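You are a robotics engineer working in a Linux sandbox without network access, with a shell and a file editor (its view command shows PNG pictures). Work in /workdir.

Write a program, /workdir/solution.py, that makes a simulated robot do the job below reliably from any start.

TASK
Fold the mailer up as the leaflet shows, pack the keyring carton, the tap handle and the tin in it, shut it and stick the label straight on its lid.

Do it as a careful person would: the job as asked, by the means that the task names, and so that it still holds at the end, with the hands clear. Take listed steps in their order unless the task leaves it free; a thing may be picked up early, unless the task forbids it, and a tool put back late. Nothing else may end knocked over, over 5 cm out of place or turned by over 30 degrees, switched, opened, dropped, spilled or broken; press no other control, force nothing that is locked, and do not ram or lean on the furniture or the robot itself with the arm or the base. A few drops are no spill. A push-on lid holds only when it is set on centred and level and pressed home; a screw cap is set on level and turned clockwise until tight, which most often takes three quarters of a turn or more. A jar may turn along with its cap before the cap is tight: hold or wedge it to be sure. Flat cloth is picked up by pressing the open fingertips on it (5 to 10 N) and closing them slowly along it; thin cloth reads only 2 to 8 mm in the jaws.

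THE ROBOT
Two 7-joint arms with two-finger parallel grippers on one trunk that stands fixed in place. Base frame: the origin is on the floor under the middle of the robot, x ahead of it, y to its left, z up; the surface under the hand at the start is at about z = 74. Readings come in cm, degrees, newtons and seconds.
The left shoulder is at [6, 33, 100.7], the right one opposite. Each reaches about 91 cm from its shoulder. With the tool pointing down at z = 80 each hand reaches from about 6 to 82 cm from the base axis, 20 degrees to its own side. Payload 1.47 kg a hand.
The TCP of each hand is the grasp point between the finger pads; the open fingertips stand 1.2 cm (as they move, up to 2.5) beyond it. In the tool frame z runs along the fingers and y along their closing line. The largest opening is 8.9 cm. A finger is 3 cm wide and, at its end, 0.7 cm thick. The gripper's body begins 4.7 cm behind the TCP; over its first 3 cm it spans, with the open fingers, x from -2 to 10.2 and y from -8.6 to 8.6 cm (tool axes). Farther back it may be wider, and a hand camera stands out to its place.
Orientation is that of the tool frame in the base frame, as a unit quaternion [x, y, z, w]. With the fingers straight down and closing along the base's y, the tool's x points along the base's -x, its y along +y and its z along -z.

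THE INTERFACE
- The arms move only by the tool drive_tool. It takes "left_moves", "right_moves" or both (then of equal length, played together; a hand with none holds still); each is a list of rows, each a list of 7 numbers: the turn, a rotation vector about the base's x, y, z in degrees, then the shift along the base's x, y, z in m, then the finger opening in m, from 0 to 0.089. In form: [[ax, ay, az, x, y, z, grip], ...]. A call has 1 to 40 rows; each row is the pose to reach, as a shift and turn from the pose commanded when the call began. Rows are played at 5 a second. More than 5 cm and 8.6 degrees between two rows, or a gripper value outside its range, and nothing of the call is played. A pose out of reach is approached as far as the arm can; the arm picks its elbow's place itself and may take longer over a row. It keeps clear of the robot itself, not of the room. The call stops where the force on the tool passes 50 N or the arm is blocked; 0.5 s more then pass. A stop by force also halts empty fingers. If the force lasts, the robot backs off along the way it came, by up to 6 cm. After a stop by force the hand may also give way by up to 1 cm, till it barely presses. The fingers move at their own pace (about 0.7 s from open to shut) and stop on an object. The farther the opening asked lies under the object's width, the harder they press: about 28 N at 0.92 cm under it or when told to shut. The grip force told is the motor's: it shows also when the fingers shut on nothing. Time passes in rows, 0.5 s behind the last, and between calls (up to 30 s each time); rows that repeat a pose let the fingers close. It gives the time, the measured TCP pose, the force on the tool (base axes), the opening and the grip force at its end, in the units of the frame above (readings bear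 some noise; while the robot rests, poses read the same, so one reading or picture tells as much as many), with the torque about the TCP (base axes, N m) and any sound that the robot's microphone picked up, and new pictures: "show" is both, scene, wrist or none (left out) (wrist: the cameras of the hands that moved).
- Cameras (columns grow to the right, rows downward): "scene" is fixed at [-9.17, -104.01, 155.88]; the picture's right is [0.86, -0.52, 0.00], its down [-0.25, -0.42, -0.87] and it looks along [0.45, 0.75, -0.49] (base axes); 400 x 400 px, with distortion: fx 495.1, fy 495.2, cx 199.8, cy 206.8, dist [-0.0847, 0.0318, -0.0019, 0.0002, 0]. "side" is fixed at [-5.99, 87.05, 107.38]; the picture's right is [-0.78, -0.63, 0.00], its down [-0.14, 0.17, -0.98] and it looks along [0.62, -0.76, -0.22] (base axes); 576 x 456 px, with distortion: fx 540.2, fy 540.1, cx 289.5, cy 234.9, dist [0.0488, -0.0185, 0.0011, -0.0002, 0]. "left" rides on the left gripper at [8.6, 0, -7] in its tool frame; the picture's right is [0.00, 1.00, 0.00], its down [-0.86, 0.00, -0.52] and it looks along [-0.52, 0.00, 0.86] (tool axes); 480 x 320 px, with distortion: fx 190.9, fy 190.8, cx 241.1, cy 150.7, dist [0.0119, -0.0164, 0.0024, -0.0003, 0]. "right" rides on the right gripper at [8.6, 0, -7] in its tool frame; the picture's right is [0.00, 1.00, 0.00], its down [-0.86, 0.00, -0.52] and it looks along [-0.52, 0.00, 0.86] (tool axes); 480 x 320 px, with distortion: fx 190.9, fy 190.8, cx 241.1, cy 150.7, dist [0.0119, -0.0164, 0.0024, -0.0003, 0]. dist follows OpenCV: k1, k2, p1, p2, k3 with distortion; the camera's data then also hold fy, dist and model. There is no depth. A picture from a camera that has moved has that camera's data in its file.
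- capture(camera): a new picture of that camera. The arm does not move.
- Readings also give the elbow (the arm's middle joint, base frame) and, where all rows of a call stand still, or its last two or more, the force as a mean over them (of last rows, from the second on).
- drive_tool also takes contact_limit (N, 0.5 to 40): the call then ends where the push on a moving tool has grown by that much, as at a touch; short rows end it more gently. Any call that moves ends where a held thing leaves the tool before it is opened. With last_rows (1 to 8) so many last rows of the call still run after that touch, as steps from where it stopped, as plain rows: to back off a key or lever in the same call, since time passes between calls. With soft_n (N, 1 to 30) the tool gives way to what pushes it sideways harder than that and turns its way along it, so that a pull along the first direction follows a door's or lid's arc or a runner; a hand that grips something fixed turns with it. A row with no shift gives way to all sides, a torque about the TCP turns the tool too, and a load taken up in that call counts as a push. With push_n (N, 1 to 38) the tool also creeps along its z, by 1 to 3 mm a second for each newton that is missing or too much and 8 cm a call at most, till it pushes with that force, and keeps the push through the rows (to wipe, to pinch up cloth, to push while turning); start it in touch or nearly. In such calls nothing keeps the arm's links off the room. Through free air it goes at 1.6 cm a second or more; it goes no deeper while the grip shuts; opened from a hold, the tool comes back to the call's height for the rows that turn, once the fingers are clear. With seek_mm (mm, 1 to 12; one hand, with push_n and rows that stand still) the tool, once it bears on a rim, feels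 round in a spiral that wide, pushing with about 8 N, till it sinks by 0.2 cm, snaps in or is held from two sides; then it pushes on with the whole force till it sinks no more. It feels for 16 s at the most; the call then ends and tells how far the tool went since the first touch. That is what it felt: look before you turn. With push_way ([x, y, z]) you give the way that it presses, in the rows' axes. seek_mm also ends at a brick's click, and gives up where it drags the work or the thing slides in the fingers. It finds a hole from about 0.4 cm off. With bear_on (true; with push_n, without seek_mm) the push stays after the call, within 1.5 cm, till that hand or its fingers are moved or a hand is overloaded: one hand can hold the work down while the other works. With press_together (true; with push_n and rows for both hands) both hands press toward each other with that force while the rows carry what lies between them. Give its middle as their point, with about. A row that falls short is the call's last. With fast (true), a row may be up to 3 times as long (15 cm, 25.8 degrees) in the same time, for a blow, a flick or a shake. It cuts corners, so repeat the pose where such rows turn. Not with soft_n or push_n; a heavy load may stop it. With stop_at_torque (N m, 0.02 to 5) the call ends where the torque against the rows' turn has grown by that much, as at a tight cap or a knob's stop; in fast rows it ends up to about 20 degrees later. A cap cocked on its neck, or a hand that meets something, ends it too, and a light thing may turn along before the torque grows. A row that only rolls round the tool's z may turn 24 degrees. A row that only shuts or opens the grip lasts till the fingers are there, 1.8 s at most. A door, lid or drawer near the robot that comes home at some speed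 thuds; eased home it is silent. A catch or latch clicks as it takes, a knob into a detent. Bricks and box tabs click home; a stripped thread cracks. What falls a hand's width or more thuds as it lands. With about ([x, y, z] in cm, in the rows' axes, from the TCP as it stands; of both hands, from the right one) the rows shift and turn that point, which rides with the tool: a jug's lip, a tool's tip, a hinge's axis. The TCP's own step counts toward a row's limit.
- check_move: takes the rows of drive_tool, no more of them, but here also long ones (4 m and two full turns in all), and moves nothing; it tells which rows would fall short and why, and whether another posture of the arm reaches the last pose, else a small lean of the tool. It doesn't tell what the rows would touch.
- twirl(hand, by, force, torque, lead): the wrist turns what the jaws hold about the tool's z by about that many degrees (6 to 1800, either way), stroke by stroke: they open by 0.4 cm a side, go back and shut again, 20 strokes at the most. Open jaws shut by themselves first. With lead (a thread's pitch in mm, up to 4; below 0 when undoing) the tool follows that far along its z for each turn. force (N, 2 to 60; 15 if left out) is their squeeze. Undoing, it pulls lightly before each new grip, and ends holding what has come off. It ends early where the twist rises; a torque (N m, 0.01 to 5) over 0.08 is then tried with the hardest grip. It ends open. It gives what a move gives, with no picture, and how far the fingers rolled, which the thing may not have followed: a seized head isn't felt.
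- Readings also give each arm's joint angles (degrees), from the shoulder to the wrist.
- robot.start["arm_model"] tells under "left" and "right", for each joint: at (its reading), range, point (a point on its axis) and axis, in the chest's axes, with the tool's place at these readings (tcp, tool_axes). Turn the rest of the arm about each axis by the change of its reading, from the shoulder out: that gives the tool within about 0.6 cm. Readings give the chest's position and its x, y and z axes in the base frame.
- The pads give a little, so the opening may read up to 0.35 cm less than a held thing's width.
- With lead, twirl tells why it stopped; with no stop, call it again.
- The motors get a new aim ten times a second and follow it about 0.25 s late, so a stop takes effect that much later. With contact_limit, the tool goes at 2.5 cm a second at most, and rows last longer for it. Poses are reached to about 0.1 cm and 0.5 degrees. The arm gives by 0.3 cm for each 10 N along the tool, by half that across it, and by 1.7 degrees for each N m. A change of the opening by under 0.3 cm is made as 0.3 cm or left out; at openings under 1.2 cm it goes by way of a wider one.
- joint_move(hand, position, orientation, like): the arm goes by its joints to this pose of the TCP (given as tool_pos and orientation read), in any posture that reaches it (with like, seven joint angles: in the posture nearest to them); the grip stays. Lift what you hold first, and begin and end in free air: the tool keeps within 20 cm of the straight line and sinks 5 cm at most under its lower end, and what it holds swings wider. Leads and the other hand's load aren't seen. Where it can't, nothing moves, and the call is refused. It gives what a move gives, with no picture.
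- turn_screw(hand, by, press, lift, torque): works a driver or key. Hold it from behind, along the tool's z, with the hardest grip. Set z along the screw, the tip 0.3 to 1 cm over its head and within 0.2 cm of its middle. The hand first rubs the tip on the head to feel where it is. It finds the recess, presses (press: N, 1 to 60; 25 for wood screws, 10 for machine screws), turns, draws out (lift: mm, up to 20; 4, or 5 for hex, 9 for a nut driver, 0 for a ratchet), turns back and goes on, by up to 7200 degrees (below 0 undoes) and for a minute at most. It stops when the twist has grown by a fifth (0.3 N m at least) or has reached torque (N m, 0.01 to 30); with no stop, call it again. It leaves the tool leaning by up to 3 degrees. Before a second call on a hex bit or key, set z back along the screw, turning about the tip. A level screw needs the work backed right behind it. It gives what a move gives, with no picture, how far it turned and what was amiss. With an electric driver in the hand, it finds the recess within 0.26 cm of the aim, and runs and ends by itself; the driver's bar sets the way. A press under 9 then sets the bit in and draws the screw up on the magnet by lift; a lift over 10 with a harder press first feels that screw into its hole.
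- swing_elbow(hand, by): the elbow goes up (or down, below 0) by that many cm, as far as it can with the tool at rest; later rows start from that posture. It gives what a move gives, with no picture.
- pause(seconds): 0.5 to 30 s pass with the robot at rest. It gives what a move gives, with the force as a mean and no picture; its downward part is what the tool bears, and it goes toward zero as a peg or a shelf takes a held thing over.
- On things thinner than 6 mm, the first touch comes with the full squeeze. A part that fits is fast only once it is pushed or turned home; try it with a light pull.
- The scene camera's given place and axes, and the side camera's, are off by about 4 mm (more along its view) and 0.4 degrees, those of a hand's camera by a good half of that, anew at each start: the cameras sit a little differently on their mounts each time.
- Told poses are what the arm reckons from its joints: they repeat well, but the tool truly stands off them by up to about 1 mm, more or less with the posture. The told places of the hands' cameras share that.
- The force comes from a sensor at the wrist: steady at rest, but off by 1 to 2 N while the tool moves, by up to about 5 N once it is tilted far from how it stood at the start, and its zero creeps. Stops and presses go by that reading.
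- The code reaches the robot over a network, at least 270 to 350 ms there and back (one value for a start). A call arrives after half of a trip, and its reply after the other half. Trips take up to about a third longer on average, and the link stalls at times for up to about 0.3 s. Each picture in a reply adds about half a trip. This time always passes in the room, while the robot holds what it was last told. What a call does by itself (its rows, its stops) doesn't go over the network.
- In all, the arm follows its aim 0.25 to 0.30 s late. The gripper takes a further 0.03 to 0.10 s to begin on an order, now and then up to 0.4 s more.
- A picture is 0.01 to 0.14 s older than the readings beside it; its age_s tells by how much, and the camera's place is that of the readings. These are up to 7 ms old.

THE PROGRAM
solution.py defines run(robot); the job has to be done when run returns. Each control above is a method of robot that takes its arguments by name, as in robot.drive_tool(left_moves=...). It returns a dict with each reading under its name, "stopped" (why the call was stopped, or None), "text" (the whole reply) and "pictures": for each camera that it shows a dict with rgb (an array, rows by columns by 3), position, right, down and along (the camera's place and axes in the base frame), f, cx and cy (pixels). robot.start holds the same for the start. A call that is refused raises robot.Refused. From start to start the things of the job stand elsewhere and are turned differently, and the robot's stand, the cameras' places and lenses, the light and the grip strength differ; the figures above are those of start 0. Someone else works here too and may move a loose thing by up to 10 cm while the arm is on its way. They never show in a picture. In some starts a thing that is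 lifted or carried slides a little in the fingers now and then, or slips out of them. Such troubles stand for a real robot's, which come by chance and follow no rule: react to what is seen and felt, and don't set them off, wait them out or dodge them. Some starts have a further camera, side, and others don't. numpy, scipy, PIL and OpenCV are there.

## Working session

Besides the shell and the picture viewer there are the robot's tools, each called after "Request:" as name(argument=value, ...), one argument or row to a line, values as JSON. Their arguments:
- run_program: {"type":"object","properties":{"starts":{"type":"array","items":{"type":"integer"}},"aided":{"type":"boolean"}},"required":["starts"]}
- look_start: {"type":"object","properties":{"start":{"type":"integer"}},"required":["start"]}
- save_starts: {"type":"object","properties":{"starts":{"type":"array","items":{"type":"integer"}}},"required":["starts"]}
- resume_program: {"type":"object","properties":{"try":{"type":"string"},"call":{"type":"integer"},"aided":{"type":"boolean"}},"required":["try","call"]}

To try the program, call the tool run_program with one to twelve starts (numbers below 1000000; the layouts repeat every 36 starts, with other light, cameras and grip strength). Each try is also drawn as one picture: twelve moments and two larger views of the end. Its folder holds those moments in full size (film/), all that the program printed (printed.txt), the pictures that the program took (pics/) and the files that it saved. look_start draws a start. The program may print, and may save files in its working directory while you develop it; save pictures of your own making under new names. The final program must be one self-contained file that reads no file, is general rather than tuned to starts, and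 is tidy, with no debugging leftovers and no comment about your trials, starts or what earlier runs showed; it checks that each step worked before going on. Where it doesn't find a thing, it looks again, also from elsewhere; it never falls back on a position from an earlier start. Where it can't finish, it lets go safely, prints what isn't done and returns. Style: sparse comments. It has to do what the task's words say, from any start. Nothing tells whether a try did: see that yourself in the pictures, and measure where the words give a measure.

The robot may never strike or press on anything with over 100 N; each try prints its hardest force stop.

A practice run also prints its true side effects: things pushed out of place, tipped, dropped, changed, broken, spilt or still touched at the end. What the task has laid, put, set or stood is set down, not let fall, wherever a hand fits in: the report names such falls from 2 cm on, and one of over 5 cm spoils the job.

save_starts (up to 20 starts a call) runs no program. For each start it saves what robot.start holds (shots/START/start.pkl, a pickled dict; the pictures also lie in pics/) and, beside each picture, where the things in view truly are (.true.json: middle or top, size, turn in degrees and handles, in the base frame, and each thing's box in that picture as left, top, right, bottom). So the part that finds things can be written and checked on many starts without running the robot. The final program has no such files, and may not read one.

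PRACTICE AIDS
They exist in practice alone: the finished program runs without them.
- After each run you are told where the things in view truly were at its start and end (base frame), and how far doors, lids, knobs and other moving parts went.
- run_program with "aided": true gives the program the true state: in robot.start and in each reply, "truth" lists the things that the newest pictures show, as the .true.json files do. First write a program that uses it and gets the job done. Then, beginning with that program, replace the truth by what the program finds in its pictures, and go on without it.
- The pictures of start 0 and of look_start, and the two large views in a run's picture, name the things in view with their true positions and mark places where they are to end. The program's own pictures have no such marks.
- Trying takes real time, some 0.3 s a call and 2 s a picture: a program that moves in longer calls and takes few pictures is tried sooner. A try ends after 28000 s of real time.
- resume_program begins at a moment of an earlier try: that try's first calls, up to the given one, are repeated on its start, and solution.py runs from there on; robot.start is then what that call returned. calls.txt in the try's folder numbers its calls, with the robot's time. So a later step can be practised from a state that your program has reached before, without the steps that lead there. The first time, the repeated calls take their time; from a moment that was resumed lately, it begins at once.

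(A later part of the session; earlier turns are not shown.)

```bash
cd /workdir && cat src/c_mailer.py src/d_eyes.py
```

```text
from a_core import *


def mirrored(half): return half + [(u, -v) for u, v in half[::-1]]


def make_panels():
    """name: (parent, point on the crease, outward direction, outline), all as the blank lies flat."""
    panels = {
        'base': (None, None, None, mirrored([(-5.15, 9.33), (5.15, 9.33)])),
        'front': ('base', (-5.15, 0), (-1, 0), mirrored([(-5.15, 9), (-11.98, 9), (-11.98, 1), (-11.25, 0.7), (-10.98, 0.01)])),
        'back': ('base', (5.15, 0), (1, 0), mirrored([(5.15, 9), (11.98, 9)])),
        'lid': ('back', (11.98, 0), (1, 0), mirrored([(11.98, 8.22), (21.92, 8.22)])),
        'flap': ('lid', (21.92, 0), (1, 0), mirrored([(21.92, 7.8), (26.2, 7.8), (27.47, 7.27), (28, 6)]))}
    for s in HAND:
        def add(name, parent, v, outline):
            panels[name, s] = parent, (0, s * v), (0, s), [(a, s * b) for a, b in outline]
        add('outer', 'base', 9.33, [(-5.15, 9.33), (5.15, 9.33), (5.15, 16.12), (-5.15, 16.12)])
        add('top', ('outer', s), 16.12, [(-4.8, 16.12), (4.8, 16.12), (4.8, 16.82), (-4.8, 16.82)])
        add('inner', ('top', s), 16.82, [(-4.8, 16.82), (4.8, 16.82), (4.5, 23.4), (-4.5, 23.4)])
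        for name, e in (('front', -1), ('back', 1)):
            add(name + ' ear', name, 9, [(e * 5.5, 9), (e * 11.65, 9), (e * 11.65, 11.2), (e * 10.3, 13.6), (e * 5.5, 13.6)])
        add('wing', 'lid', 8.22, [(12.1, 8.22), (21, 8.22), (19, 14.1), (16.3, 14.1), (15, 12.7), (13.5, 11)])
    return panels


PANELS = make_panels()
CREASES = list(PANELS)[1:]
BLANK = [panel[3] for panel in PANELS.values()]


class Box(Frame):
    """The mailer's frame and the angles of its creases, from its state: x, y and yaw, then the angles of CREASES."""

    def __init__(self, state):
        super().__init__(state[:2], state[2])
        self.angles = dict(zip(CREASES, state[3:]))


class Plan:
    """A raster of a level area: cell (i, j) lies at corner + (i, j) * cell."""

    def __init__(self, corner, size, cell):
        self.corner, self.cell = np.array(corner, float), cell
        self.shape = tuple(int(n / cell) + 1 for n in size)

    def points(self, z):
        grid = np.moveaxis(np.indices(self.shape), 0, -1) * self.cell + self.corner
        return np.dstack([grid, np.full(self.shape, z)])

    def paint(self, outlines):
        raster = np.zeros(self.shape, np.uint8)
        for k, outline in enumerate(outlines):
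            corners = (np.array(outline)[:, 1::-1] - self.corner[::-1]) / self.cell
            cv2.fillPoly(raster, [np.round(16 * corners).astype(np.int32)], k + 1, shift=4)
        return raster

    def gaps(self, outlines):
        """The distance of each cell from the outlines; below zero inside them."""
        return self.distances(self.paint(outlines) > 0)

    def distances(self, cells):
        out, within = (np.minimum(cv2.distanceTransform(part.astype(np.uint8), cv2.DIST_L2, 5), 1e3) for part in (~cells, cells))
        return self.cell * (out - within)

    def index(self, points):
        index = np.clip((points[..., :2] - self.corner) / self.cell + 0.5, 0, np.array(self.shape) - 1).astype(int)
        return index[..., 0], index[..., 1]

    def read(self, raster, points): return raster[self.index(points)]

    def marked(self, points):
        cells = np.zeros(self.shape, bool)
        cells[self.index(points)] = True
        return cells


def rim(outline, spacing):
    """Points along an outline, and the outward direction at each."""
    corners = np.array(outline, float)
    sides = np.roll(corners, -1, 0) - corners
    sense = np.sign(np.sum(corners[:, 0] * sides[:, 1] - corners[:, 1] * sides[:, 0]))
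    rows = [[*(a + d * (k + 0.5) / n), *(sense * d[::-1] * [1, -1] / norm(d))]
            for a, d, n in zip(corners, sides, np.round(norm(sides) / spacing).astype(int)) for k in range(n)]
    return np.hsplit(np.reshape(rows, (-1, 4)), 2)


def rectangle(u0, u1, v0, v1): return [(u0, v0), (u1, v0), (u1, v1), (u0, v1)]


SHEET = Plan((-13, -25), (42, 50), 0.05)
OWNER = SHEET.paint(BLANK)


class Mailer:
    """The mailer's shape in a given state."""

    def __init__(self):
        rims = [rim(outline, 0.8) for outline in BLANK]
        self.panel = np.concatenate([np.full(len(points), k) for k, (points, _) in enumerate(rims)])
        self.flat, self.outward = (np.concatenate(part) for part in zip(*rims))
        self.cut = SHEET.read(OWNER, self.flat + 0.17 * self.outward) == 0

    def places(self, state):
        """For each panel, the turn and shift that take the flat blank's middle plane to where it stands."""
        places = {'base': (rz(state[2]).as_matrix(), np.array([*state[:2], TABLE + CARD / 2]))}
        axes = np.cross([(*PANELS[name][2], 0) for name in CREASES], UP)
        for name, turn in zip(CREASES, Rot.from_rotvec(axes * np.radians(state[3:])[:, None]).as_matrix()):
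            (M, t), point = places[PANELS[name][0]], np.array([*PANELS[name][1], 0.0])
            places[name] = M @ turn, t + M @ (point - turn @ point)
        return [np.array(part) for part in zip(*places.values())]

    def edges(self, state, eye):
        """Points on the edges of the faces turned to the eye, with the directions along and off the edge."""
        M, t = (part[self.panel] for part in self.places(state))
        points, outward, face = t + np.einsum('nij,nj->ni', M[..., :2], self.flat), np.einsum('nij,nj->ni', M[..., :2], self.outward), M[..., 2]
        side = np.sign(np.sum((eye - points) * face, 1))[:, None]
        return points + side * face * CARD / 2, np.cross(face, outward), outward

    def depths(self, state, eye, points):
        """Where the sight lines through the points meet each panel, as parts of the way to the point."""
        M, t = self.places(state)
        start, way = np.einsum('ki,kij->kj', eye - t, M), np.einsum('ni,kij->nkj', points - eye, M)
        part = (np.sign(start[:, 2]) * CARD / 2 - start[:, 2]) / np.where(way[..., 2] == 0, 1e-9, way[..., 2])
        met = SHEET.read(OWNER, start + part[..., None] * way) == np.arange(1, len(M) + 1)
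        return np.where(met & (part > 0), part, np.inf)

    def telling(self, state, eye):
        """Which edge points end a green face, as seen from the eye: on the outline, and on brown cuts within it."""
        points, along, outward = self.edges(state, eye)
        sight = (points - eye) / norm(points - eye)[:, None]
        across = np.cross(along, sight)
        broad = np.sum(across * outward, 1)
        across *= (np.sign(broad) / np.maximum(norm(across), 1e-6))[:, None]
        seen = self.depths(state, eye, points - 0.2 * outward).min(1) > 1 - 0.15 / norm(points - eye)
        beyond = self.depths(state, eye, points + 0.45 * across).min(1)
        seen &= (np.abs(broad) > 0.2) & (beyond > 1 - 0.5 / norm(points - eye))
        outline = seen & np.isinf(beyond)
        return outline, seen & ~outline & self.cut & (np.sum(sight * outward, 1) < -0.45)
from c_mailer import *


def block(x, y, z): return np.array([(a, b, c) for a in x for b in y for c in z], float)


def hand_solids(opening):
    """The gripper with its camera, as the corners of convex pieces in the tool's frame."""
    half, tip = opening / 2, tip_length(opening)
    parts = [block((-2.2, 3.9), (-5.5, 5.5), (-4.5, -7.5)), block((-5.9, 3.9), (-5.5, 5.5), (-7.5, -14)),
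             block((3.9, 10.4), (-2.4, 2.4), (-6.3, -13))]
    for e in (1, -1):
        knuckle = block((-1.7, 1.7), (e * (half - 0.2), e * (half + 1.5)), (tip - 4.3,))
        parts.append(np.r_[knuckle, block((-1.7, 1.7), (e * (half - 0.2), e * (half + 0.9)), (tip + 0.15,))])
        parts.append(np.r_[knuckle, block((-2.1, 2.1), (0, e * (6.2 + 0.58 * half)), (tip - 6.3, -7))])
    return parts


def robot_solids(arms):
    solids = []
    for s in HAND:
        p, R = arms.pose(s)
        solids += [p + R.apply(part) for part in hand_solids(arms.opening(s))]
        joints = arms.chains[s].place(arms.joints(s))[2][0]
        bones = [joints[0] - 30 * UP, joints[0], joints[3], joints[5], joints[6] - R.apply([0, 0, 9]), p - R.apply([0, 0, 17])]
        for a, b, r in zip(bones, bones[1:], (7, 7, 6, 5.5, 4.5)):
            ball = np.r_[block(*[(-r, r)] * 3) * 0.65, 1.1 * r * np.eye(3), -1.1 * r * np.eye(3)]
            solids += [np.r_[a + (b - a) * t + ball, a + (b - a) * (t + 0.25) + ball] for t in (0, 0.25, 0.5, 0.75)]
    return solids


def lookup(image, pixels, outside=0.0):
    shape, pixels = pixels.shape[:-1], pixels.reshape(-1, 2).astype(np.float32)
    padded = np.r_[pixels, np.zeros((-len(pixels) % 1024, 2), np.float32)].reshape(-1, 1024, 2)
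    values = cv2.remap(image, padded, None, cv2.INTER_LINEAR, borderValue=(outside,) * 4)
    return values.reshape(-1, *image.shape[2:])[:len(pixels)].reshape(shape + image.shape[2:])


class View:
    """A picture. mount is the camera's error, shared by its pictures: a shift and a turn in its own axes."""

    def __init__(self, name, picture, mount, solids):
        self.name, self.mount, self.eye = name, mount, np.array(picture['position'], float)
        self.axes = np.array([picture[k] for k in ('right', 'down', 'along')], float)
        self.focal, self.middle = np.array([picture['f'], picture.get('fy', picture['f'])]), np.array([picture['cx'], picture['cy']]) - 0.5
        self.lens = picture.get('dist', np.zeros(5))
        self.rgb = cv2.GaussianBlur(picture['rgb'].astype(np.float32), (0, 0), 0.6)
        r, g, b = np.moveaxis(self.rgb, -1, 0)
        self.tint = g - r
        self.green = np.clip(np.minimum(g - r, 2 * (g - b)) / (g + r + 20) / 0.1 - 0.4, 0, 1)
        self.robot = np.full(r.shape, 1e3, np.float32)
        for depth, solid in sorted(((norm(solid - self.eye).min(), solid) for solid in solids), key=lambda d: -d[0]):
            if ((solid - self.eye) @ self.axes[2]).min() > 0.8:
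                cv2.fillConvexPoly(self.robot, cv2.convexHull(np.round(self.project(solid)).astype(np.int32)), float(depth))
        self.robot = cv2.erode(self.robot, np.ones((5, 5)))

    def project(self, points, change=0):
        mount = self.mount + change
        d = ((points - self.eye) @ self.axes.T - mount[:3]) @ Rot.from_rotvec(np.radians(mount[3:])).as_matrix()
        x, y = (d[..., k] / np.maximum(d[..., 2], 0.1) for k in (0, 1))
        k1, k2, p1, p2, k3 = self.lens
        r2 = np.minimum(x * x + y * y, 2.6)
        bent = 1 + r2 * (k1 + r2 * (k2 + r2 * k3))
        x, y = np.clip(x, -9, 9), np.clip(y, -9, 9)
        return np.stack([x * bent + 2 * p1 * x * y + p2 * (r2 + 2 * x * x),
                         y * bent + 2 * p2 * x * y + p1 * (r2 + 2 * y * y)], -1) * self.focal + self.middle

    def shows(self, points):
        pixels = self.project(points)
        inside = ((pixels > 2) & (pixels < np.array(self.robot.shape[::-1]) - 3)).all(-1)
        return inside & (lookup(self.robot, pixels) > norm(points - self.eye) + 2)

    def across(self, points, along, outward):
        """The pixels of edge points, and the outward direction across the edge in the picture."""
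        pixels = self.project(points)
        normal = (self.project(points + 0.1 * along) - pixels)[:, ::-1] * [1, -1]
        normal *= np.sign(np.sum(normal * (self.project(points + 0.1 * outward) - pixels), 1))[:, None]
        return pixels, normal / np.maximum(norm(normal), 1e-9)[:, None]

    def steps(self, image, inside, pixels, normal, reach):
        """Where within reach the image falls most steeply going outward, and by how much."""
        way = np.arange(-reach - 2, reach + 2.01, 0.5)
        line = pixels[:, None] + way[:, None] * normal[:, None]
        values, held = lookup(image, line), lookup(inside, line)
        fall = values[:, :-4] - values[:, 4:]
        a, b, c = fall[:, :-2], fall[:, 1:-1], fall[:, 2:]
        peak = np.maximum(b, 0) * (b >= a) * (b >= c) * (held[:, :-6] > 0.5)
        place = way[3:-3] + 0.25 * (c - a) / np.maximum(2 * b - a - c, 1e-3)
        best = np.arange(len(peak)), (peak * np.exp(-0.5 * (way[3:-3] / reach) ** 2)).argmax(1)
        return np.clip(place[best], -reach - 1, reach + 1), peak[best]


def refine(views, edges, chosen, contrast, start, spread, reaches, calibrate=False):
    """Fits a shape's state to the edges in the views; with calibrate, the cameras' mounts too.

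    Returns the state, its standard errors and the share of the edge points that were found in their place.
    """
    free, state = np.flatnonzero(spread), start.astype(float)
    mounts = {view.name: view.mount for view in views} if calibrate else {}
    prior = 1 / np.concatenate([spread[free]] + [np.repeat([0.22, 0.22] if name in HAND.values() else [0.5, 0.4], 3) for name in mounts])
    for reach in reaches:
        normal_matrix, found = np.diag(prior ** 2), []
        gradient = prior ** 2 * np.concatenate([(start - state)[free]] + [-mount for mount in mounts.values()])
        for view in views:
            points, along, outward = edges(state, view.eye)
            keep = chosen(state, view.eye) & view.shows(points)
            if keep.sum() < 5:
                continue
            points = points[keep]
            pixels, normal = view.across(points, along[keep], outward[keep])
            span = max(1.5, round(2 * reach * view.focal[0] / np.median(norm(points - view.eye))) / 2)
            miss, fall = view.steps(*contrast(view), pixels, normal, span)
            moved = [view.project(edges(state + 0.01 * np.eye(len(state))[k], view.eye)[0][keep]) for k in free]
            moved += [view.project(points, 0.01 * (name == view.name) * row) for name in mounts for row in np.eye(6)]
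            J = np.sum((np.array(moved) - pixels) * normal, 2).T / 0.01
            slack = max(0.6, span / 3)
            weight = np.clip(fall / 12 - 0.4, 0, 1) / (1 + (miss / slack) ** 2) / (4 * slack ** 2)
            normal_matrix += J.T @ (weight[:, None] * J)
            gradient += J.T @ (weight * miss)
            found += list((fall > 6) & (np.abs(miss) < 1.3))
        change = np.linalg.solve(normal_matrix, gradient)
        state[free] += change[:len(free)]
        for mount, part in zip(mounts.values(), change[len(free):].reshape(-1, 6)):
            mount += part
    errors = np.zeros(len(state))
    errors[free] = np.sqrt(np.diag(np.linalg.inv(normal_matrix)))[:len(free)]
    return state, errors, np.mean(found) if len(found) > 20 else 0


@dataclass(eq=False)
class Item:
    name: str
    outline: list
    width: float
    thick: float
    period: int  # the turn after which it looks the same
    hue: tuple
    pitch: int  # of the hand that holds it
    u: float  # its place and turn in the box
    turn: int


CARTON = Item('keyring carton', rectangle(-4.25, 4.25, -2.5, 2.5), 5.0, 1.7, 180, (0, 3), 8, 0.45, 0)
TIN = Item('tin', [2.7 * ray(a) for a in range(0, 360, 15)], 5.4, 1.8, 0, (-6, -3), 8, -0.3, 0)
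HANDLE = Item('tap handle', mirrored([(-6.45, 0.85), (-4.3, 0.85), (-4.3, 1.05), (6.45, 1.45)]), 2.6, 1.8, 360, (8, 0), 0, -0.5, 90)
ITEMS = CARTON, TIN, HANDLE
LABEL, LABEL_Z = rectangle(-2.2, 2.2, -4.45, 4.45), TABLE + 7.55
FEEDER = rectangle(0.2, 12, -6, 6)
HUES = np.array([[1, 0, 1 / 3], [-1, 1, 1 / 3], [0, -1, 1 / 3]])


def around(point, radius, cell): return Plan(point[:2] - radius, (2 * radius, 2 * radius), cell)
def placed(outline, frame): return frame.at(np.c_[outline, np.zeros(len(outline))])[:, :2]


def match(plan, layers, yaws, z):
    """The frame at which the sum over the layers (image, outlines, from gap, to gap) of the image's mean in that band is highest."""
    best = -np.inf, None
    radius = plan.cell * np.ceil(max(norm(np.concatenate(outlines)).max() + far for _, outlines, _, far in layers) / plan.cell + 1)
    patch = Plan((-radius, -radius), (2 * radius + 1e-6,) * 2, plan.cell)
    for yaw in yaws:
        score = 0
        for image, outlines, near, far in layers:
            gaps = patch.gaps([placed(outline, Frame((0, 0), yaw)) for outline in outlines])
            band = ((gaps > near) & (gaps <= far)).astype(np.float32)
            score = score + cv2.filter2D(image.astype(np.float32), -1, band / band.sum(), borderType=cv2.BORDER_REPLICATE)
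        if score.max() > best[0]:
            best = score.max(), Frame(plan.corner + plan.cell * np.array(np.unravel_index(score.argmax(), score.shape)), yaw, z)
    return best


def whiteness(view):
    white = cv2.morphologyEx(view.rgb.min(2), cv2.MORPH_CLOSE, np.ones((5, 5)))
    return white, np.ones_like(white)


class Eyes:
    def __init__(self, arms):
        self.arms, self.mailer, self.mounts = arms, Mailer(), {}
        self.fixed = [name for name in arms.robot.start['pictures'] if name not in HAND.values()]

    def take(self, name):
        picture = self.arms.robot.capture(camera=name)['pictures'][name]
        return View(name, picture, self.mounts.setdefault(name, np.zeros(6)), robot_solids(self.arms))

    def search(self, views, state, span, yaws):
        """The mailer's state with the place and yaw, among those near, at which its outline has green within and none without."""
        steps = np.arange(-span, span + 0.1, 1.2)
        shifts = np.array([(x, y, 0) for x in steps for y in steps])
        best = -np.inf, state
        for yaw in yaws:
            trial, score = np.r_[state[:2], yaw, state[3:]], np.zeros(len(shifts))
            for view in views:
                keep = np.flatnonzero(self.mailer.telling(trial, view.eye)[0])[::3]
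                points, _, outward = (part[keep] for part in self.mailer.edges(trial, view.eye))
                inner, outer = (lookup(view.green, view.project(points + gap * outward + shifts[:, None])) for gap in (-1.1, 1.1))
                score += (inner - outer).sum(1)
            if score.max() > best[0]:
                best = score.max(), trial + np.pad(shifts[score.argmax()], (0, len(state) - 3))
        return best[1]

    def fit(self, views, state, spread, reaches=(1.2, 0.8, 0.5, 0.3, 0.3), calibrate=False):
        return refine(views, self.mailer.edges, lambda *at: np.any(self.mailer.telling(*at), 0),
                      lambda view: (view.tint, view.green), state, spread, reaches, calibrate)

    def green_map(self, views, plan):
        """Where the table is green in the pictures that show it."""
        points = plan.points(TABLE)
        shown = [view.shows(points) for view in views]
        return sum(lookup(view.green, view.project(points)) * k for view, k in zip(views, shown)) > 0.6 * sum(shown)

    def find_blank(self, views):
        """The flat blank's state, or None."""
        plan = Plan((15, -60), (80, 120), 0.5)
        green = cv2.morphologyEx(self.green_map(views, plan).astype(np.uint8), cv2.MORPH_OPEN, np.ones((9, 9)))
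        count, _, stats, middles = cv2.connectedComponentsWithStats(green)
        if count < 2:
            return None
        middle = plan.corner + plan.cell * middles[1 + stats[1:, cv2.CC_STAT_AREA].argmax()][::-1]
        state = self.search(views[-2:], np.r_[middle, np.zeros(1 + len(CREASES))], 9.6, range(0, 360, 6))
        state, _, found = self.fit(views, state, np.r_[3, 3, 6, np.zeros(len(CREASES))], (2, 1.5, 1, 0.5, 0.3, 0.3), True)
        return state if found > 0.6 else None

    def table_edge(self, views):
        """The x at which the warm colour of the table begins."""
        plan, rise = Plan((15, -45), (45, 90), 0.25), 0
        points = plan.points(TABLE)
        for view in views:
            pixels = view.project(points)
            r, _, b = np.moveaxis(lookup(view.rgb, pixels), -1, 0)
            warm, clear = (r - b) / (r + b + 30), view.shows(points) & (lookup(view.green, pixels) < 0.1)
            rise = rise + (np.clip(warm[4:] - warm[:-4], -0.08, 0.08) * (clear[4:] & clear[:-4])).sum(1)
        return plan.corner[0] + plan.cell * (2 + np.convolve(rise, np.ones(3), 'same').argmax())

    def table_colour(self, view, edge):
        points = Plan((edge + 2, -45), (42, 90), 1.0).points(TABLE)
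        pixels = view.project(points[view.shows(points)])
        colours = np.log(lookup(view.rgb, pixels[lookup(view.green, pixels) < 0.1]) + 10)
        if len(colours) < 50:
            return None
        colours = colours[np.argsort(colours[:, 0] - colours[:, 2])][len(colours) // 4:]
        return np.median(colours, 0)

    def unlike_table(self, view, points, edge, cell):
        """How each point's colour differs from that of the table about it: in two hues and in brightness."""
        colour = self.table_colour(view, edge)
        if colour is None:
            return np.zeros(points.shape), np.zeros(points.shape[:2], bool)
        shown = view.shows(points)
        off = (np.log(lookup(view.rgb, view.project(points)) + 10) - colour) @ HUES
        plain = (shown & (norm(off[..., :2] * [1.5, 1]) < 0.1) & (np.abs(off[..., 2]) < 0.6)).astype(float)
        def smooth(image): return cv2.GaussianBlur(image, (0, 0), 4 / cell)
        return off - smooth(off * plain[..., None]) / (smooth(plain)[..., None] + 0.01), shown

    def find_item(self, item, view, plan, edge, state, floor=0, yaws=None):
        """(score, frame) of the place in the plan that looks most like the item."""
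        points = plan.points(TABLE + floor + 1.1)
        off, shown = self.unlike_table(view, points, edge, plan.cell)
        odd = np.clip(np.maximum(norm(off[..., :2] * [1.5, 1]) / 0.12, np.maximum(off[..., 2] / 0.2, -off[..., 2] / 0.5)) - 0.4, 0, 1)
        hue = np.clip(off[..., :2] @ item.hue, 0, 1)
        card = np.isfinite(self.mailer.depths(state, view.eye, points[::2, ::2].reshape(-1, 3)).min(1))
        card = cv2.resize(card.reshape(points[::2, ::2].shape[:2]).astype(np.uint8), plan.shape[::-1]) > 0
        odd[card & (lookup(view.green, view.project(points)) > 0.2)] = 0
        layers = [(np.where(shown, odd * (0.6 + 0.4 * hue), 0.3), [item.outline], -9, 0), (-np.where(shown, odd, 0.3), [item.outline], 0.2, 1.5)]
        return match(plan, layers, np.arange(0, item.period or 1, 9) if yaws is None else yaws, TABLE + floor)

    def fit_item(self, item, view, frame):
        """The item's frame, fitted to its silhouette, and the share of that which was found."""
        flat, outward = rim(item.outline, 0.35)

        def edges(state, eye):
            F = Frame(state[:2], state[2], frame.o[2])
            points, out = F.at(np.c_[flat, np.zeros(len(flat))]), F.R.apply(np.c_[outward, np.zeros(len(flat))])
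            high = np.sum((eye - points) * out, 1) < 0
            return points + np.where(high, item.thick, 0)[:, None] * UP, np.cross(UP, out), out
        start = np.r_[frame.o[:2], frame.yaw]
        points, _, out = edges(start, view.eye)
        ring = (points + 1.2 * out)[view.shows(points + 1.2 * out)]
        if len(ring) < 10:
            return frame, 0
        logs = np.log(view.rgb + 10)
        off = (logs - np.median(lookup(logs, view.project(ring)), 0)) @ HUES
        odd = np.minimum(np.maximum(norm(off[..., :2] * [1.5, 1]) / 0.12, off[..., 2] / 0.2), 2).astype(np.float32)
        state, _, found = refine([view], edges, lambda *_: True, lambda _: (25 * odd, odd), start, np.array([1.5, 1.5, 15 * bool(item.period)]), (1, 0.7, 0.5, 0.3, 0.3))
        return Frame(state[:2], state[2], frame.o[2]), found

    def find_leaflet(self, view, plan, known):
        """The distance from the leaflet, which shows by the green of its pictures."""
        green = self.green_map([view], plan) & (plan.gaps(known) > 2.5)
        return plan.distances(cv2.morphologyEx(green.astype(np.uint8), cv2.MORPH_OPEN, np.ones((4, 4))) > 0) - 4

    def find_label(self, view, plan, edge):
        """(score, frame) of the label, white at the front of its dark grey feeder."""
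        points = plan.points(LABEL_Z)
        colour = self.table_colour(view, edge)
        if colour is None:
            return -np.inf, None
        below = view.eye + (points - view.eye) * (view.eye[2] - TABLE) / (view.eye[2] - LABEL_Z)
        pixels = view.project(points)
        shown = view.shows(points) & (below[..., 0] > edge - 1) & (lookup(view.green, pixels) < 0.3)
        r, _, b = np.moveaxis(np.log(lookup(view.rgb, pixels) + 10) - colour, -1, 0)
        dark = np.clip(-r / 0.4, 0, 1) * np.clip((b - r) / 0.15, 0, 1) * shown
        white = np.clip((np.log(lookup(whiteness(view)[0], pixels) + 10) - colour[2]) / 0.3, 0, 1) * shown
        layers = [(dark, [rectangle(2.8, 12, -6, 6)], -9, 0), (0.5 * white - 0.7 * dark * (1 - white), [LABEL], -9, 0), (-0.5 * dark, [FEEDER], 0.5, 3)]
        return match(plan, layers, range(-72, 73, 6), LABEL_Z)

    def fit_label(self, view, frame, reaches=(1, 0.7, 0.4, 0.25, 0.25)):
        """The label's frame, fitted to its edges, and the share of them that was found."""
        flat, outward = rim(LABEL, 0.3)
        keep = (flat[:, 0] < -0.6) | (flat[:, 0] > 1.1)
        def edges(state, _):
            F = Frame(state[:2], state[2], frame.o[2])
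            out = F.R.apply(np.c_[outward, np.zeros(len(flat))])
            return F.at(np.c_[flat, np.zeros(len(flat))]), np.cross(UP, out), out
        state, _, found = refine([view], edges, lambda *_: keep, whiteness, np.r_[frame.o[:2], frame.yaw], np.array([1.5, 1.5, 10]), reaches)
        return Frame(state[:2], state[2], frame.o[2]), found
```

```bash
cd /workdir && cat src/e_moves.py src/f_layout.py
```

```text
from d_eyes import *
from b_arms import *


# Each stage below moves hand s of the arms A about the frame B. In a rehearsal the senses read NaN.

def bounded(value, low, high): return float(np.clip(np.nan_to_num(value), low, high))


def press(A, s, at, force, depth=0.67):
    """Presses down with that force; at(h) is the pose at the height h over the surface."""
    A.go(s, [at(6), at(0.8)], dwell=1)
    A.tare(s)
    A.go(s, [at(-depth)], dwell=1)
    felt = A.force(s)[2]
    if felt < 2:
        raise Trouble('there was nothing to press on')
    A.go(s, [A.shifted(s, -UP * bounded((force - felt) * depth / max(felt, 12 * depth), 0.2 - depth, 1))], dwell=1)


def slide(A, paths, force=8):
    """Presses on a thing with the shut fingers of one hand or both, and takes it along the hands' paths."""
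    for s, path in paths.items():
        away = path[:, :2] - SHOULDER[s]
        F, R = Frame(path[0], bearing(away[0] + away[-1]), path[0, 2]), tool(s, 0, 180, ramp(norm(away).max(), 35, 78, 5, 35))
        press(A, s, lambda h: F.tip([0, 0, h], R, x=-1.5), force, force / 24)
    A.together({s: [A.shifted(s, point - path[0]) for point in (*path[1:], path[-1])] for s, path in paths.items()})
    for s in paths:
        A.go(s, [A.shifted(s, 2 * UP)])


def hold_base(A, B, s):
    press(A, s, lambda h: B.tip([0, -s * 0.5, CARD + h], tool(s, 45, 90), 4, x=-1.5), 25)


def hold_side(A, B, s):
    press(A, s, lambda h: B.tip([0, s * 18.5, CARD + h], tool(s, 50, 90), 7, x=-1.5), 25)


def hold_front(A, B, s):
    def at(d, grip, out=0, down=0): return B.tip([-HALF_U - out, s * (4.2 + d * sin(46)), 4.7 + d * cos(46) - down], tool(s, 46, 90), grip)
    A.go(s, [at(6, 5, 1), at(0, 5, 1), at(0, 2, 0.2), at(0, 0)], dwell=3)
    if not_within(A.opening(s), 0.12, 1):
        raise Trouble('the front wall is not between the fingers')
    A.go(s, [at(0, 0, 0, 0.5)], dwell=1)


def hold_wall(A, B, s):
    def at(d, grip, out=0): return B.tip([-1.6 - out, s * 8.98, 4.5 + d], tool(s, 0, 0, 20), grip)
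    A.go(s, [at(6, 4, 1), at(3.5, 4), at(0, 4), at(0, 2), at(0, 0)], dwell=3)
    if not_within(A.opening(s), 0.3, 2):
        raise Trouble('the side wall is not between the fingers')
    A.go(s, [at(-0.4, 0)], dwell=1)


def pry(A, B, s, spot, way, along, R, grip, push, lift):
    """One finger raises the card's edge by friction, then the other, still low, takes it over.

    Returns the hand's tilt and pose(shift, lean, yaw) for the low finger, the shift counted from the edge as it lay.
    """
    spot, way, along = (np.array([*p, 0.0]) for p in (spot, way, along))
    span, forward = grip + 0.4, B.R.apply(way)
    x, y = np.copysign(1.5, R.apply([1, 0, 0]) @ way), np.copysign(span / 2, -R.apply([0, 1, 0]) @ along)
    tilt, behind = np.degrees(np.arcsin(lift / span)), -way * span * sin(4)

    def pose(shift, lean, yaw=-4):
        turn = Rot.from_rotvec(np.cross(along, way) * np.radians(yaw)) * Rot.from_rotvec(np.cross(along, UP) * np.radians(lean))
        return B.tip(spot + shift, turn * R, grip, x, y)

    def first(h, gap=0, lean=-1): return pose(behind - way * gap + UP * h, lean, 4)
    A.go(s, [first(4, 0.8), first(0.6, 0.8)], dwell=1)
    A.tare(s)
    A.go(s, [first(-0.13, 0.8)], dwell=2)
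    sink = bounded((4 - A.force(s)[2]) / 25, -0.15, 0.2)
    A.go(s, [A.shifted(s, -UP * sink)], dwell=7, push_n=push + 1, push_way=forward.tolist())
    spot = spot + B.R.inv().apply(A.pose(s)[0] - first(0)[0])
    A.go(s, [first(0.28)], dwell=1)
    spot = spot + way * bounded((push + A.force(s) @ forward) / 17, -0.2, 0.35)
    A.go(s, [first(0.28), first(0.28), first(0.38, 0, tilt)], turn=4)
    A.go(s, [pose(UP * 0.38, tilt, 0), pose(UP * 0.38, tilt)])
    return tilt, pose


def lift_front(A, B, s):
    tilt, pose = pry(A, B, s, (-HALF_U - WALL, s * 2), (1, 0), (0, -s), tool(s), 3.6, 9, 0.8)
    def arc(a, back=0): return pose(np.array([WALL * (1 - cos(a)) + ramp(a, 20, 45, 0.05, -0.2) - back, 0, WALL * sin(a) - 0.4]), tilt)
    A.go(s, [arc(a) for a in range(10, 66, 5)], dwell=2)
    A.go(s, [arc(50, 0.5), arc(35, 0.5), arc(25, 1.5)])


def lift_back(A, B, s):
    """Raises the back wall by the front edge of the lid's wing."""
    r, slant = 15.28, 18.7
    tilt, pose = pry(A, B, s, (HALF_U + r, s * 9.9), -ray(s * slant), s * ray(90 + s * slant), tool(s, 0, slant), 2.6, 5.5, 0.9)

    def arc(a, back=0):
        shift = np.array([r * (cos(a) - 1) + back, 0, r * sin(a) - 0.5 - ramp(a, 55, 80, 0, 1)])
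        return pose(shift, ramp(a, 10, 45, tilt, -45), ramp(a, 10, 60, -4, -slant))
    A.go(s, [arc(a) for a in np.arange(5, 71, 2.5)], dwell=2)
    A.go(s, [arc(a, 0.5) for a in range(60, 29, -10)] + [arc(25, 2)])


def behind_wing(B, s, a, back=0):
    lap = ramp(a, 55, 80, 1.5, 2.5) * cos(45)
    r = 15.2 - lap * (a > 90)
    p = [HALF_U + r * cos(a) + 0.14 * sin(a) + back, s * (10 - lap), r * sin(a) - lap * (a <= 90)]
    return B.tip(p, rz(s * ramp(a, 20, 70, 12, 0)) * tool(s, 45), x=1.5)


def fold_back(A, B, s):
    """A crease keeps little more than half of a bend, so the wall goes nearly flat to stand upright afterwards."""
    def low(a, r=6): return B.tip([HALF_U + r * cos(a) + 0.14 * sin(a), s * 5, 0.44 + r * sin(a) - 0.14 * cos(a)], tool(s, 30), x=1.5)
    start = int(np.clip(B.angles['back'] - 12, 15, 60))
    A.go(s, [behind_wing(B, s, start, 2)] + [behind_wing(B, s, a) for a in range(start + 3, 133, 5)] + [behind_wing(B, s, 135)])
    A.go(s, [low(133, 10), low(135, 7)] + [low(a) for a in (140, 145, 150, 155, 160, 164, 166, 168, 170, 172)], dwell=30)
    A.go(s, [low(135, 7), low(133, 10)] + [behind_wing(B, s, a) for a in range(130, 69, -10)])


def square_back(A, B, s):
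    start = min(B.angles['back'] - 15, 62)
    A.go(s, [behind_wing(B, s, start, 1)] + [behind_wing(B, s, a) for a in np.linspace(start + 2, 99, 8)], dwell=6)
    A.go(s, [behind_wing(B, s, a) for a in (95, 85, 75)] + [behind_wing(B, s, 68, 1)])


def fold_front(A, B, s):
    def at(a, back=0):
        r = WALL - 1.2 * (a > 90)
        p = [-HALF_U - r * cos(a) - 0.14 * sin(a) - back, s * 3, 0.14 + r * sin(a) - 0.14 * cos(a) - 1.2 * (a <= 90)]
        return B.tip(p, tool(s, 0, 0, ramp(a, 90, 130, 0, 10)), x=-1.5)
    A.go(s, [at(15, 1.5)] + [at(a) for a in range(15, 136, 5)], dwell=8)
    A.go(s, [at(a) for a in range(125, 59, -10)] + [at(60, 1.5)])


def fold_back_ear(A, B, s):
    def at(u, v, h, swing, lean): return B.tip([HALF_U + u, s * (EAR_V + v), h], rz(s * swing) * tool(s, lean, 90))
    behind = ramp(B.angles['back ear', s], -35, 10, 4.8, 2.8) + ramp(B.angles['back'], 60, 90, 1.2, 0)
    A.go(s, [at(behind, 7, 4.6, -8, 54), at(behind, 3.5, 2.1, -8, 54)])
    A.go(s, [at(0, 3.5, 2.1, -8, 54), at(-1.8, 3.2, 2.1, 8, 55), at(-3, 2.6, 2.1, 35, 56), at(-3.7, 1.2, 2.4, 48, 51),
             at(-3.7, -1, 2.6, 54, 49), at(-2.9, -2.8, 2.6, 59, 49), at(-1.3, -3.4, 2.3, 62, 51)], step=1.2, dwell=5)
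    A.go(s, [at(-4, -3.4, 3.5, 58, 49), at(-6, -2.5, 6, 50, 47), at(-8, -1, 11, 30, 42)], step=2)


def fold_front_ear(A, B, s):
    def at(u, v, h=2.4): return B.tip([-HALF_U - u, s * (EAR_V + v), h], tool(s, 25, 0, 5))
    A.go(s, [at(5.5, 3.6, 9), at(5.5, 3.6)])
    A.go(s, [at(*p) for p in ((1, 3.6), (-1, 3.3), (-2.6, 2.4), (-3.2, 0.6), (-3.5, -1.2), (-3.6, -2.6), (-3.2, -3.4), (-2.4, -3.5))], step=1.1, dwell=3)
    A.go(s, [at(-3.8, -3.2, 3), at(-4.2, -2.8, 6), at(-4.2, -1.5, 9)], step=2)


def side_point(outer, roll, r=INNER):
    """(out, up) from the side's crease to the underside of its inner wall, r along it."""
    return OUTER * ray(outer) + TOP * ray(outer + min(0.7 * roll, 90)) + r * ray(outer + roll) + 0.14 * ray(outer + roll - 90) + [0, 0.14]


def raise_side(A, B, s):
    full = OUTER + TOP + INNER
    tilt, pose = pry(A, B, s, (1.5, s * (HALF_V + full)), (0, -s), (-1, 0), tool(s, 0, 90), 3.6, 7, 0.8)

    def arc(outer, roll, lean=tilt, yaw=-4):
        out, up = side_point(outer, roll)
        return pose(np.array([0, s * (out - full), up - 0.3]), lean, yaw)

    def at(outer, roll, turn, grip=0, u=-1, pitch=8):
        out, up = side_point(outer, roll) - [0, 2.5] if outer + roll < 90 else side_point(outer, roll, 4.1)
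        return B.tip([u, s * (HALF_V + out + 1.5 * sin(turn) + 0.4 * cos(turn)), up], tool(s, 0, turn, pitch), grip)
    A.go(s, [arc(*bend) for bend in ((2, 5), (3, 9), (4, 14), (6, 22), (10, 30), (16, 36))], step=0.8)
    A.go(s, [arc(18, 36, -28), arc(18, 36, -28, 0), arc(18, 36, -28, 4)])
    A.go(s, [at(30, 38, 90, 3.6, -0.5, 22), at(42, 40, 90, 2.5, -1.2, 18), at(52, 42, 80, 0, -1.4, 16)], step=1.2)
    A.go(s, [at(62, 42, 60, 0, -1.4, 16), at(72, 42, 40, 0, -1.4, 16), at(82, 42, 20, 0, -1.2, 13), at(90, 42, 0)], step=1.2)
    A.go(s, [at(90, roll, 0) for roll in (50, 60, 70, 80, 92)], step=1, dwell=2)


def close_side(A, B, s):
    """Straddles the rolled side, pinches its inner wall down and presses the tab into its slot."""
    def jaw(v, h, grip, finger=-1): return B.tip([-0.6, s * (HALF_V + v), h], tool(s, 0, 0, 7), grip, y=s * finger * grip / 2)
    A.go(s, [jaw(*side_point(90, 82, 4.1), grip) for grip in (0, 1.5, 3, 4.5, 6, 7.2)], step=1.5, dwell=3)
    A.go(s, [jaw(-4.5, 5.5, 7.2), jaw(-4.5, 5.5, 7.2), jaw(-4.5, 5.2, 6), jaw(-4.5, 4.8, 5), jaw(-4.3, 4, 4.5), jaw(-3.9, 2.8, 4.1)], step=0.8, dwell=1)
    A.go(s, [jaw(0.14, 2.8, grip, 1) for grip in (3.5, 3, 2.5, 2, 1.5, 0.6)], dwell=3)
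    A.go(s, [A.shifted(s, 0, 2.5), A.shifted(s, 0, 2.5), A.shifted(s, UP * 6.5, 2.5)])


def seat_side(A, B, s):
    A.go(s, [B.tip([-0.6, s * 8.6, h], tool(s, 0, 35)) for h in (9, 9, 7.5, 7, 6.5, 6)], dwell=2)
    A.go(s, [A.shifted(s, 3 * UP)])


def over_item(F, item, h, grip):
    return F.tip([0, 0, h + 0.6], tool(1, 0, 0, item.pitch), item.width)[:2] + (item.width + grip,)


def pick_up(A, F, s, item):
    A.go(s, [over_item(F, item, 6, 2), over_item(F, item, 2, 2)])
    if not A.go(s, [over_item(F, item, 0, 2)], step=0.7, contact_limit=6):
        raise Trouble(f'a finger came down on something by the {item.name}')
    A.go(s, [over_item(F, item, 0, 0.3), over_item(F, item, 0, -1)], dwell=3)
    if not_within(A.opening(s) - item.width, -0.6, 0.5):
        raise Trouble(f'the {item.name} is not between the fingers')
    A.loaded = True
    A.go(s, [over_item(F, item, 2.5, -1)], step=1.3)


def bring(A, B, s, item, F):
    """Carries the item low over the table to the box's side, and turns it as it is to lie."""
    u, v, _ = B.local(F.o)
    stops = [Frame(B.at([min(u, 16), max(v, 28), 0]), F.yaw), Frame(B.at([0, 28, 0]), F.yaw), Frame(B.at([0, 28, 0]), B.yaw + item.turn)]
    A.go(s, [over_item(G, item, 2.5, -1) for G in stops], step=2.5, turn=7)


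def stow(A, B, s, item, floor, slid=(0, 0)):
    """Lifts the item over the wall and sets it down on what lies in the box."""
    R = tool(s, 0, item.turn, item.pitch or 14)

    def at(u, v, h, grip=-1): return B.tip([item.u + u - slid[0], v - slid[1], h + 0.6], R, item.width)[:2] + (item.width + grip,)
    A.go(s, [at(-3, 18, 2.8), at(-3, 18, 7.9), at(-0.7, 0, 7.9)], step=2.5)
    for u in (0, 0.6, -0.6):
        A.go(s, [at(u - 0.3, 0, 7.5)])
        A.go(s, [at(u, 0, 5.5), at(u, 0, floor - 0.8)], step=0.6, contact_limit=4)
        if not A.pose(s)[0][2] > at(u, 0, floor + 0.9)[0][2]:
            break
        A.go(s, [at(u - 0.3, 0, 7.9)])
    else:
        A.go(s, [at(-3, 18, 7.9), at(-3, 18, 2.8), at(0, 28, 2.8)], step=2.5)
        raise Trouble(f'the {item.name} does not go down into the box')
    A.loaded = False
    A.go(s, [A.shifted(s, 0, item.width + 0.5)], dwell=2)
    A.go(s, [at(u - 0.8, 0, floor + 6, 0.5), at(u - 2, 0, floor + 11, 0.5)])


def put_back(A, F, s, item):
    A.go(s, [over_item(F, item, 2.5, -1)], step=2.5)
    A.go(s, [over_item(F, item, -0.5, -1)], step=0.6, contact_limit=4)
    A.loaded = False
    A.go(s, [A.shifted(s, 0, item.width + 2)], dwell=2)


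def fold_wing(A, B, s):
    def at(u, v, swing, h=11.8): return B.tip([HALF_U + u, s * (8.22 + v), h], rz(s * swing) * tool(s, 48, 90))
    A.go(s, [at(3, 8, -8, 14), at(3, 4.8, -8)])
    A.go(s, [at(0, 4.8, -8), at(-2.5, 4.4, 8), at(-4.2, 3.2, 30), at(-5, 1.2, 45), at(-4.7, -1.5, 55), at(-3.5, -3.4, 62), at(-1.6, -4.3, 66)], step=1.2, dwell=8)
    A.go(s, [at(-4.5, -4, 62), at(-7, -2.5, 55, 13), at(-9, 1, 45, 16)], step=2)


def fold_flap(A, B, s):
    """Takes the upright flap loosely between the fingers, from the side, and rolls it forward."""
    def at(a, grip, out=0):
        r = 3.6 + out * cos(75)
        p = [HALF_U - 0.4 - r * sin(a), s * (4.5 + out * sin(75)), CARD / 2 + WALL + LID + r * cos(a)]
        return B.tip(p, ry(-a) * tool(s, 75, 270), grip)
    A.go(s, [at(0, 5, 5), at(0, 5), at(0, 1.5), at(0, 0.7)], dwell=2)
    A.go(s, [at(a, 0.7) for a in range(8, 97, 8)], dwell=5)
    A.go(s, [at(85, 0.7), at(70, 0.7), at(55, 0.7), at(55, 3), at(55, 3), at(55, 3, 4)])


def lid_point(lid, r, gap=0):
    """(u, h) of a point r along the lid, on its outer side."""
    return np.array([HALF_U, CARD / 2 + WALL]) + r * ray(90 + lid) + gap * ray(lid)


def back_up(A, B, s):
    """Stands behind the box, which would slide away under the push on its flap."""
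    def at(u): return B.tip([HALF_U + u, s * 3, 4.2], rz(-s * 14) * tool(s, 50, 0, -18))
    A.go(s, [backed(at(3.5), 8), at(3.5), at(1.4)], dwell=1)


def tuck_flap(A, B, s):
    """Bends the flap under the lid and leads its edge in behind the front wall."""
    def at(lid, flap, up=0):
        u, h = lid_point(lid, LID) + FLAP * ray(90 + lid + flap) + 0.14 * ray(lid + flap) - 1.7 * ray(90 + max(lid + flap, 94))
        return B.tip([u, -s * 2.6, h + up], tool(s, 12, 0, 4), x=-1.5)
    A.go(s, [at(7, 44, 4), at(7, 44, 1), at(8, 50)])
    A.go(s, [at(*bend) for bend in ((10, 62), (13, 76), (17, 92), (24, 108), (32, 120))], step=1, dwell=2)
    A.go(s, [at(*bend) for bend in ((38, 126), (45, 130), (50, 131), (56, 131), (62, 128), (66, 124))], step=0.8, dwell=4)


def on_lid(B, s, lid, gap=0.5):
    u, h = lid_point(lid, 6.5, gap)
    return B.tip([u, s * 5.5, h], rz(-s * 14) * tool(s, 55, 0, -18), x=1.5)


def catch_lid(A, B, s):
    A.go(s, [A.shifted(s, B.R.apply([1, s * 0.5, 0])), A.shifted(s, B.R.apply([0.5, s * 2, 5])), on_lid(B, s, 56, 2)])
    A.go(s, [on_lid(B, s, lid) for lid in (56, 60, 64)], step=0.8)


def leave_flap(A, B, s):
    A.go(s, [A.shifted(s, B.R.apply(d)) for d in ([-1, 0, 0.5], [-2, s, 2], [-5, s * 8, 7])], step=1.5)


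def press_lid(A, B, s):
    A.go(s, [on_lid(B, s, lid) for lid in (70, 76, 82, 88, 92, 95)], step=0.8, dwell=5)
    A.go(s, [A.shifted(s, 4 * UP)])


def label_grip(F, swing, slope, v=0, h=0, grip=0, u=0):
    """The right hand lies on its side and holds the label's near right corner."""
    return F.tip([u - 0.1 - 3 * cos(swing), v - 2.6, h], rx(-slope) * rz(-swing) * tool(-1, 90, 180), grip, x=-1.5)


def peel_label(A, F, s, swing):
    def at(*place): return label_grip(F, swing, *place)
    A.go(s, [at(30, -8, 8, 2.4, -8 * sin(swing)), at(14, -6, 1.5, 2.4, -6 * sin(swing)), at(14, 0, 0.1, 2.4)], dwell=1)
    A.go(s, [at(14, 0, 0.1, 1), at(14, 0, 0.1)], dwell=3)
    A.go(s, [at(*p) for p in ((25, 0.1, 0.5), (35, 0.3, 1), (45, 0.7, 1.8), (45, 1.4, 3), (45, 2.2, 4.4), (45, 2.5, 7))], step=0.4, turn=3)
    A.go(s, [at(45, 0, 12, 0, -3)])


def lay_label(A, F, s, swing):
    def at(*place): return label_grip(F, swing, *place)
    A.go(s, [at(45, 1.5, 12), at(45, 1.5, 8)], step=3, turn=6, dwell=2)
    A.go(s, [at(*p) for p in ((45, 1.8, 5.5), (45, 1.4, 4.5), (43, 0.8, 3.2), (40, 0.4, 2.2), (36, 0.2, 1.5), (33, 0.15, 1.1))], step=0.5, dwell=1)


def pin_label(A, F, s):
    A.go(s, [F.tip([0, v, h], tool(s, 40, 270), x=1.5) for v, h in ((6, 5), (2.5, 1.5))])
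    A.go(s, [F.tip([0, 2.5, h], tool(s, 40, 270), x=1.5) for h in (0.5, -0.5)], step=1, dwell=2)


def leave_label(A, F, s, swing):
    def at(*place): return label_grip(F, swing, *place)
    A.go(s, [at(33, 0.42, 1.52, 1.4)], dwell=3)
    A.go(s, [at(33, 0.45 - d, 1.5 + 0.1 * d, 1.4, -0.3 * d) for d in (0.7, 1.5, 3, 6)], step=0.7)


def smooth_label(A, F, s):
    """Presses the label down, from the end that is stuck on to the other."""
    for v in (3.4, 1.7, 0, -1.7, -3.4):
        A.go(s, [F.tip([0, v, h], tool(s), 0) for h in (2.5, 0.5, -0.5, -0.5, -0.5, 2.5)])
from e_moves import *


ROOM, ABOUT = Plan((10, -70), (100, 140), 0.5), Plan((-35, -55), (90, 110), 0.5)
PIVOT = 3.5


def carried(points, poses):
    """The points of a thing at each of the poses (x, y, yaw)."""
    c, s = cos(poses[..., 2:]), sin(poses[..., 2:])
    u, v = np.array(points, float).T
    return np.stack([poses[..., :1] + c * u - s * v, poses[..., 1:2] + s * u + c * v], -1)


def seen_from(poses, points):
    """The points in the frames of the poses."""
    c, s = cos(poses[..., 2:]), sin(poses[..., 2:])
    x, y = points[:, 0] - poses[..., :1], points[:, 1] - poses[..., 1:2]
    return np.stack([c * x + s * y, c * y - s * x], -1)


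def lack(value, least): return np.maximum(least - value, 0)
def grid(*axes): return np.stack(np.meshgrid(*axes, indexing='ij'), -1).reshape(-1, len(axes)).astype(float)


class Layout:
    """Plans where the blank is folded, how it gets there and where the items wait meanwhile."""

    def __init__(self, arms, edge, label, leaflet):
        self.edge, self.leaflet = edge, leaflet
        self.fixed = np.minimum(ROOM.gaps([placed(FEEDER, label)]), leaflet)
        self.feeder = np.concatenate([placed(rim(outline, 1.5)[0], label) for outline in (FEEDER, LABEL)])
        points = np.concatenate([rim(outline, 2)[0] for outline in BLANK])
        self.blank = points[ABOUT.read(ABOUT.gaps(BLANK), points) > -1.2]
        self.tall, self.low = {}, {}
        for lead in HAND:
            points = self.hand_points(arms, lead)
            self.tall[lead] = ABOUT.distances(ABOUT.marked(points[points[:, 2] < LABEL_Z + 0.5]))
            self.low[lead] = np.minimum(ABOUT.distances(ABOUT.marked(points[points[:, 2] < TABLE + 2.6])),
                                        ABOUT.gaps(BLANK + [rectangle(-5, 15, -22, 22)]))

    def hand_points(self, arms, lead):
        """Where the hands pass while folding, if the hand lead raises the back wall."""
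        stages = [(lift_front, lead), (lift_back, lead), (fold_back, lead)]
        stages += [(stage, s) for s in HAND for stage in (hold_side, fold_back_ear, fold_front_ear, raise_side)]
        points = []
        for stage, s in stages:
            for p, R, grip in rehearse(arms, Box(np.zeros(3 + len(CREASES))), s, [stage]):
                for part in hand_solids(grip):
                    points.append(p + R.apply(np.linspace(part[:, None], part[None], 4).reshape(-1, 3)))
        return np.concatenate(points)

    def work_place(self, now, items):
        """The pose (x, y, yaw) for the folding, and the hand that is to raise the back wall."""
        poses = np.r_[[now], grid(range(40, 55), np.arange(-9, 25, 1.5), range(-25, 26, 5))]
        x, y, yaw = poses[:, 0], poses[:, 1], wrap(poses[:, 2])
        rests = carried(mirrored([(-5.15, 9.33), (-4.3, 19.5), (-2.7, 25.5)]), poses)[..., 0].min(1)
        faults = lack(rests, self.edge + 1.5) + lack(ROOM.read(self.fixed, carried(self.blank, poses)).min(1), 1.5)
        faults += lack(x, 40) + lack(54, x) + 0.3 * lack(25, np.abs(yaw))
        usual = 0.1 * np.abs(x - 45) + 0.01 * (y - 2) ** 2 + 0.004 * yaw ** 2 + 1.5 * (np.arange(len(poses)) > 0)
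        costs = []
        for lead in HAND:
            front = carried([(-13.5, 2 * lead), (-13.5, 6 * lead)], poses)[..., 0] - self.edge
            own = 0.5 * np.minimum(lack(front.min(1), 2.5), lack(-2.5, front.max(1)))
            own += lack(66.5, norm(carried([(21.2, 9.9 * lead)], poses)[:, 0] - SHOULDER[lead]))
            own += lack(ABOUT.read(self.tall[lead], seen_from(poses, self.feeder)).min(1), 1.5)
            crowded = sum(ABOUT.read(self.low[lead], seen_from(poses, self.outline(item, F))).min(1) < 1.5 for item, F in items.items())
            costs.append(4 * (faults + own) + usual + 0.7 * crowded)
        side, best = np.unravel_index(np.argmin(costs), np.shape(costs))
        return poses[best], list(HAND)[side]

    def outline(self, item, F): return placed(rim(item.outline, 0.7)[0], F)

    def route(self, now, goal, items):
        """The blank's poses on its way: to a free spot, round there, and on to the goal; as poses of the pivot."""
        start, end = (np.r_[carried([(PIVOT, 0)], pose)[0], pose[2]] for pose in (now, goal))
        short, routes = wrap(end[2] - start[2]), []
        for turn in (short, short - np.copysign(360, short))[:1 + (abs(short) > 60)]:
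            end = np.r_[end[:2], start[2] + turn]
            routes.append(np.linspace(start, end, 37))
            for spot in grid(range(42, 72, 3), range(-15, 28, 3)):
                for early, late in ((0, 1), (1, 1), (0, 0)):
                    a, b = np.r_[spot, start[2] + early * turn], np.r_[spot, start[2] + late * turn]
                    legs = (start, a, b, end) if early != late else (start, (start + a) / 2, a, end)
                    routes.append(np.r_[[start], np.concatenate([np.linspace(p, q, 13)[1:] for p, q in zip(legs, legs[1:])])])
        routes = np.array(routes)
        points, steps = carried(self.blank - [PIVOT, 0], routes), norm(np.diff(routes, axis=1) * [1, 1, 0.25])
        faults = lack(ROOM.read(self.fixed, points).min(2), 2) ** 2 + lack(routes[..., 0], self.edge + 6)
        faults += lack(76, np.maximum(*(norm(routes[..., :2] - shoulder) for shoulder in SHOULDER.values())))
        crowded = sum(ROOM.read(ROOM.gaps([placed(item.outline, F)]), points).min((1, 2)) < 1 for item, F in items.items())
        return routes[np.argmin((faults[:, 1:] * steps).sum(1) * 3 + steps.sum(1) + 8 * crowded)]

    def next_drag(self, now, goal, lead, route, items):
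        """(item, spot) of the next item to be drawn out of the way or nearer to the left arm, or None."""
        def blank(poses): return ROOM.gaps([placed(outline, Frame(pose[:2], pose[2])) for pose in poses for outline in BLANK])
        swept = blank([np.r_[carried([(-PIVOT, 0)], pose)[0], pose[2]] for pose in route])
        taken = np.minimum(swept, ABOUT.read(self.low[lead], seen_from(goal[None], ROOM.points(0)[..., :2].reshape(-1, 2))).reshape(ROOM.shape))
        spots, moves, lying = grid(np.arange(28, 70, 1.5), np.arange(12, 56, 1.5)), [], blank([now])
        for item, F in items.items():
            others = ROOM.gaps([placed(other.outline, G) for other, G in items.items() if other is not item])
            shape = self.outline(item, F) - F.o[:2]

            def faults(at, spare):
                points = at[..., None, :] + shape
                return (lack(ROOM.read(taken, points).min(-1), 1 + spare) + lack(ROOM.read(others, points).min(-1), 2.3 + spare)
                        + lack(ROOM.read(self.leaflet, at), 8 + spare) + lack(64 - 2 * spare, norm(at - SHOULDER[1])))
            need = faults(F.o[:2], 0)
            gaps = ROOM.read(np.minimum(others, lying), np.linspace(F.o[:2], spots, 16)[..., None, :] + shape).min(2)
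            left = faults(spots, 1.2) + lack(spots[:, 0] + shape[:, 0].min(), self.edge + 2) * 3 + 3 * lack(gaps.min(0), min(gaps[0, 0] - 0.4, 1))
            best = np.argmin(left + 0.03 * norm(spots - F.o[:2]))
            moves.append((need, left[best], F.o[1], item, spots[best]))
        wanted = [move for move in moves if move[0] > 0.3]
        clean = [move for move in wanted if move[1] < 0.3] or [move for move in wanted if move[1] < move[0] - 0.5]
        return max(clean, key=lambda move: move[2])[3:] if clean else None
```

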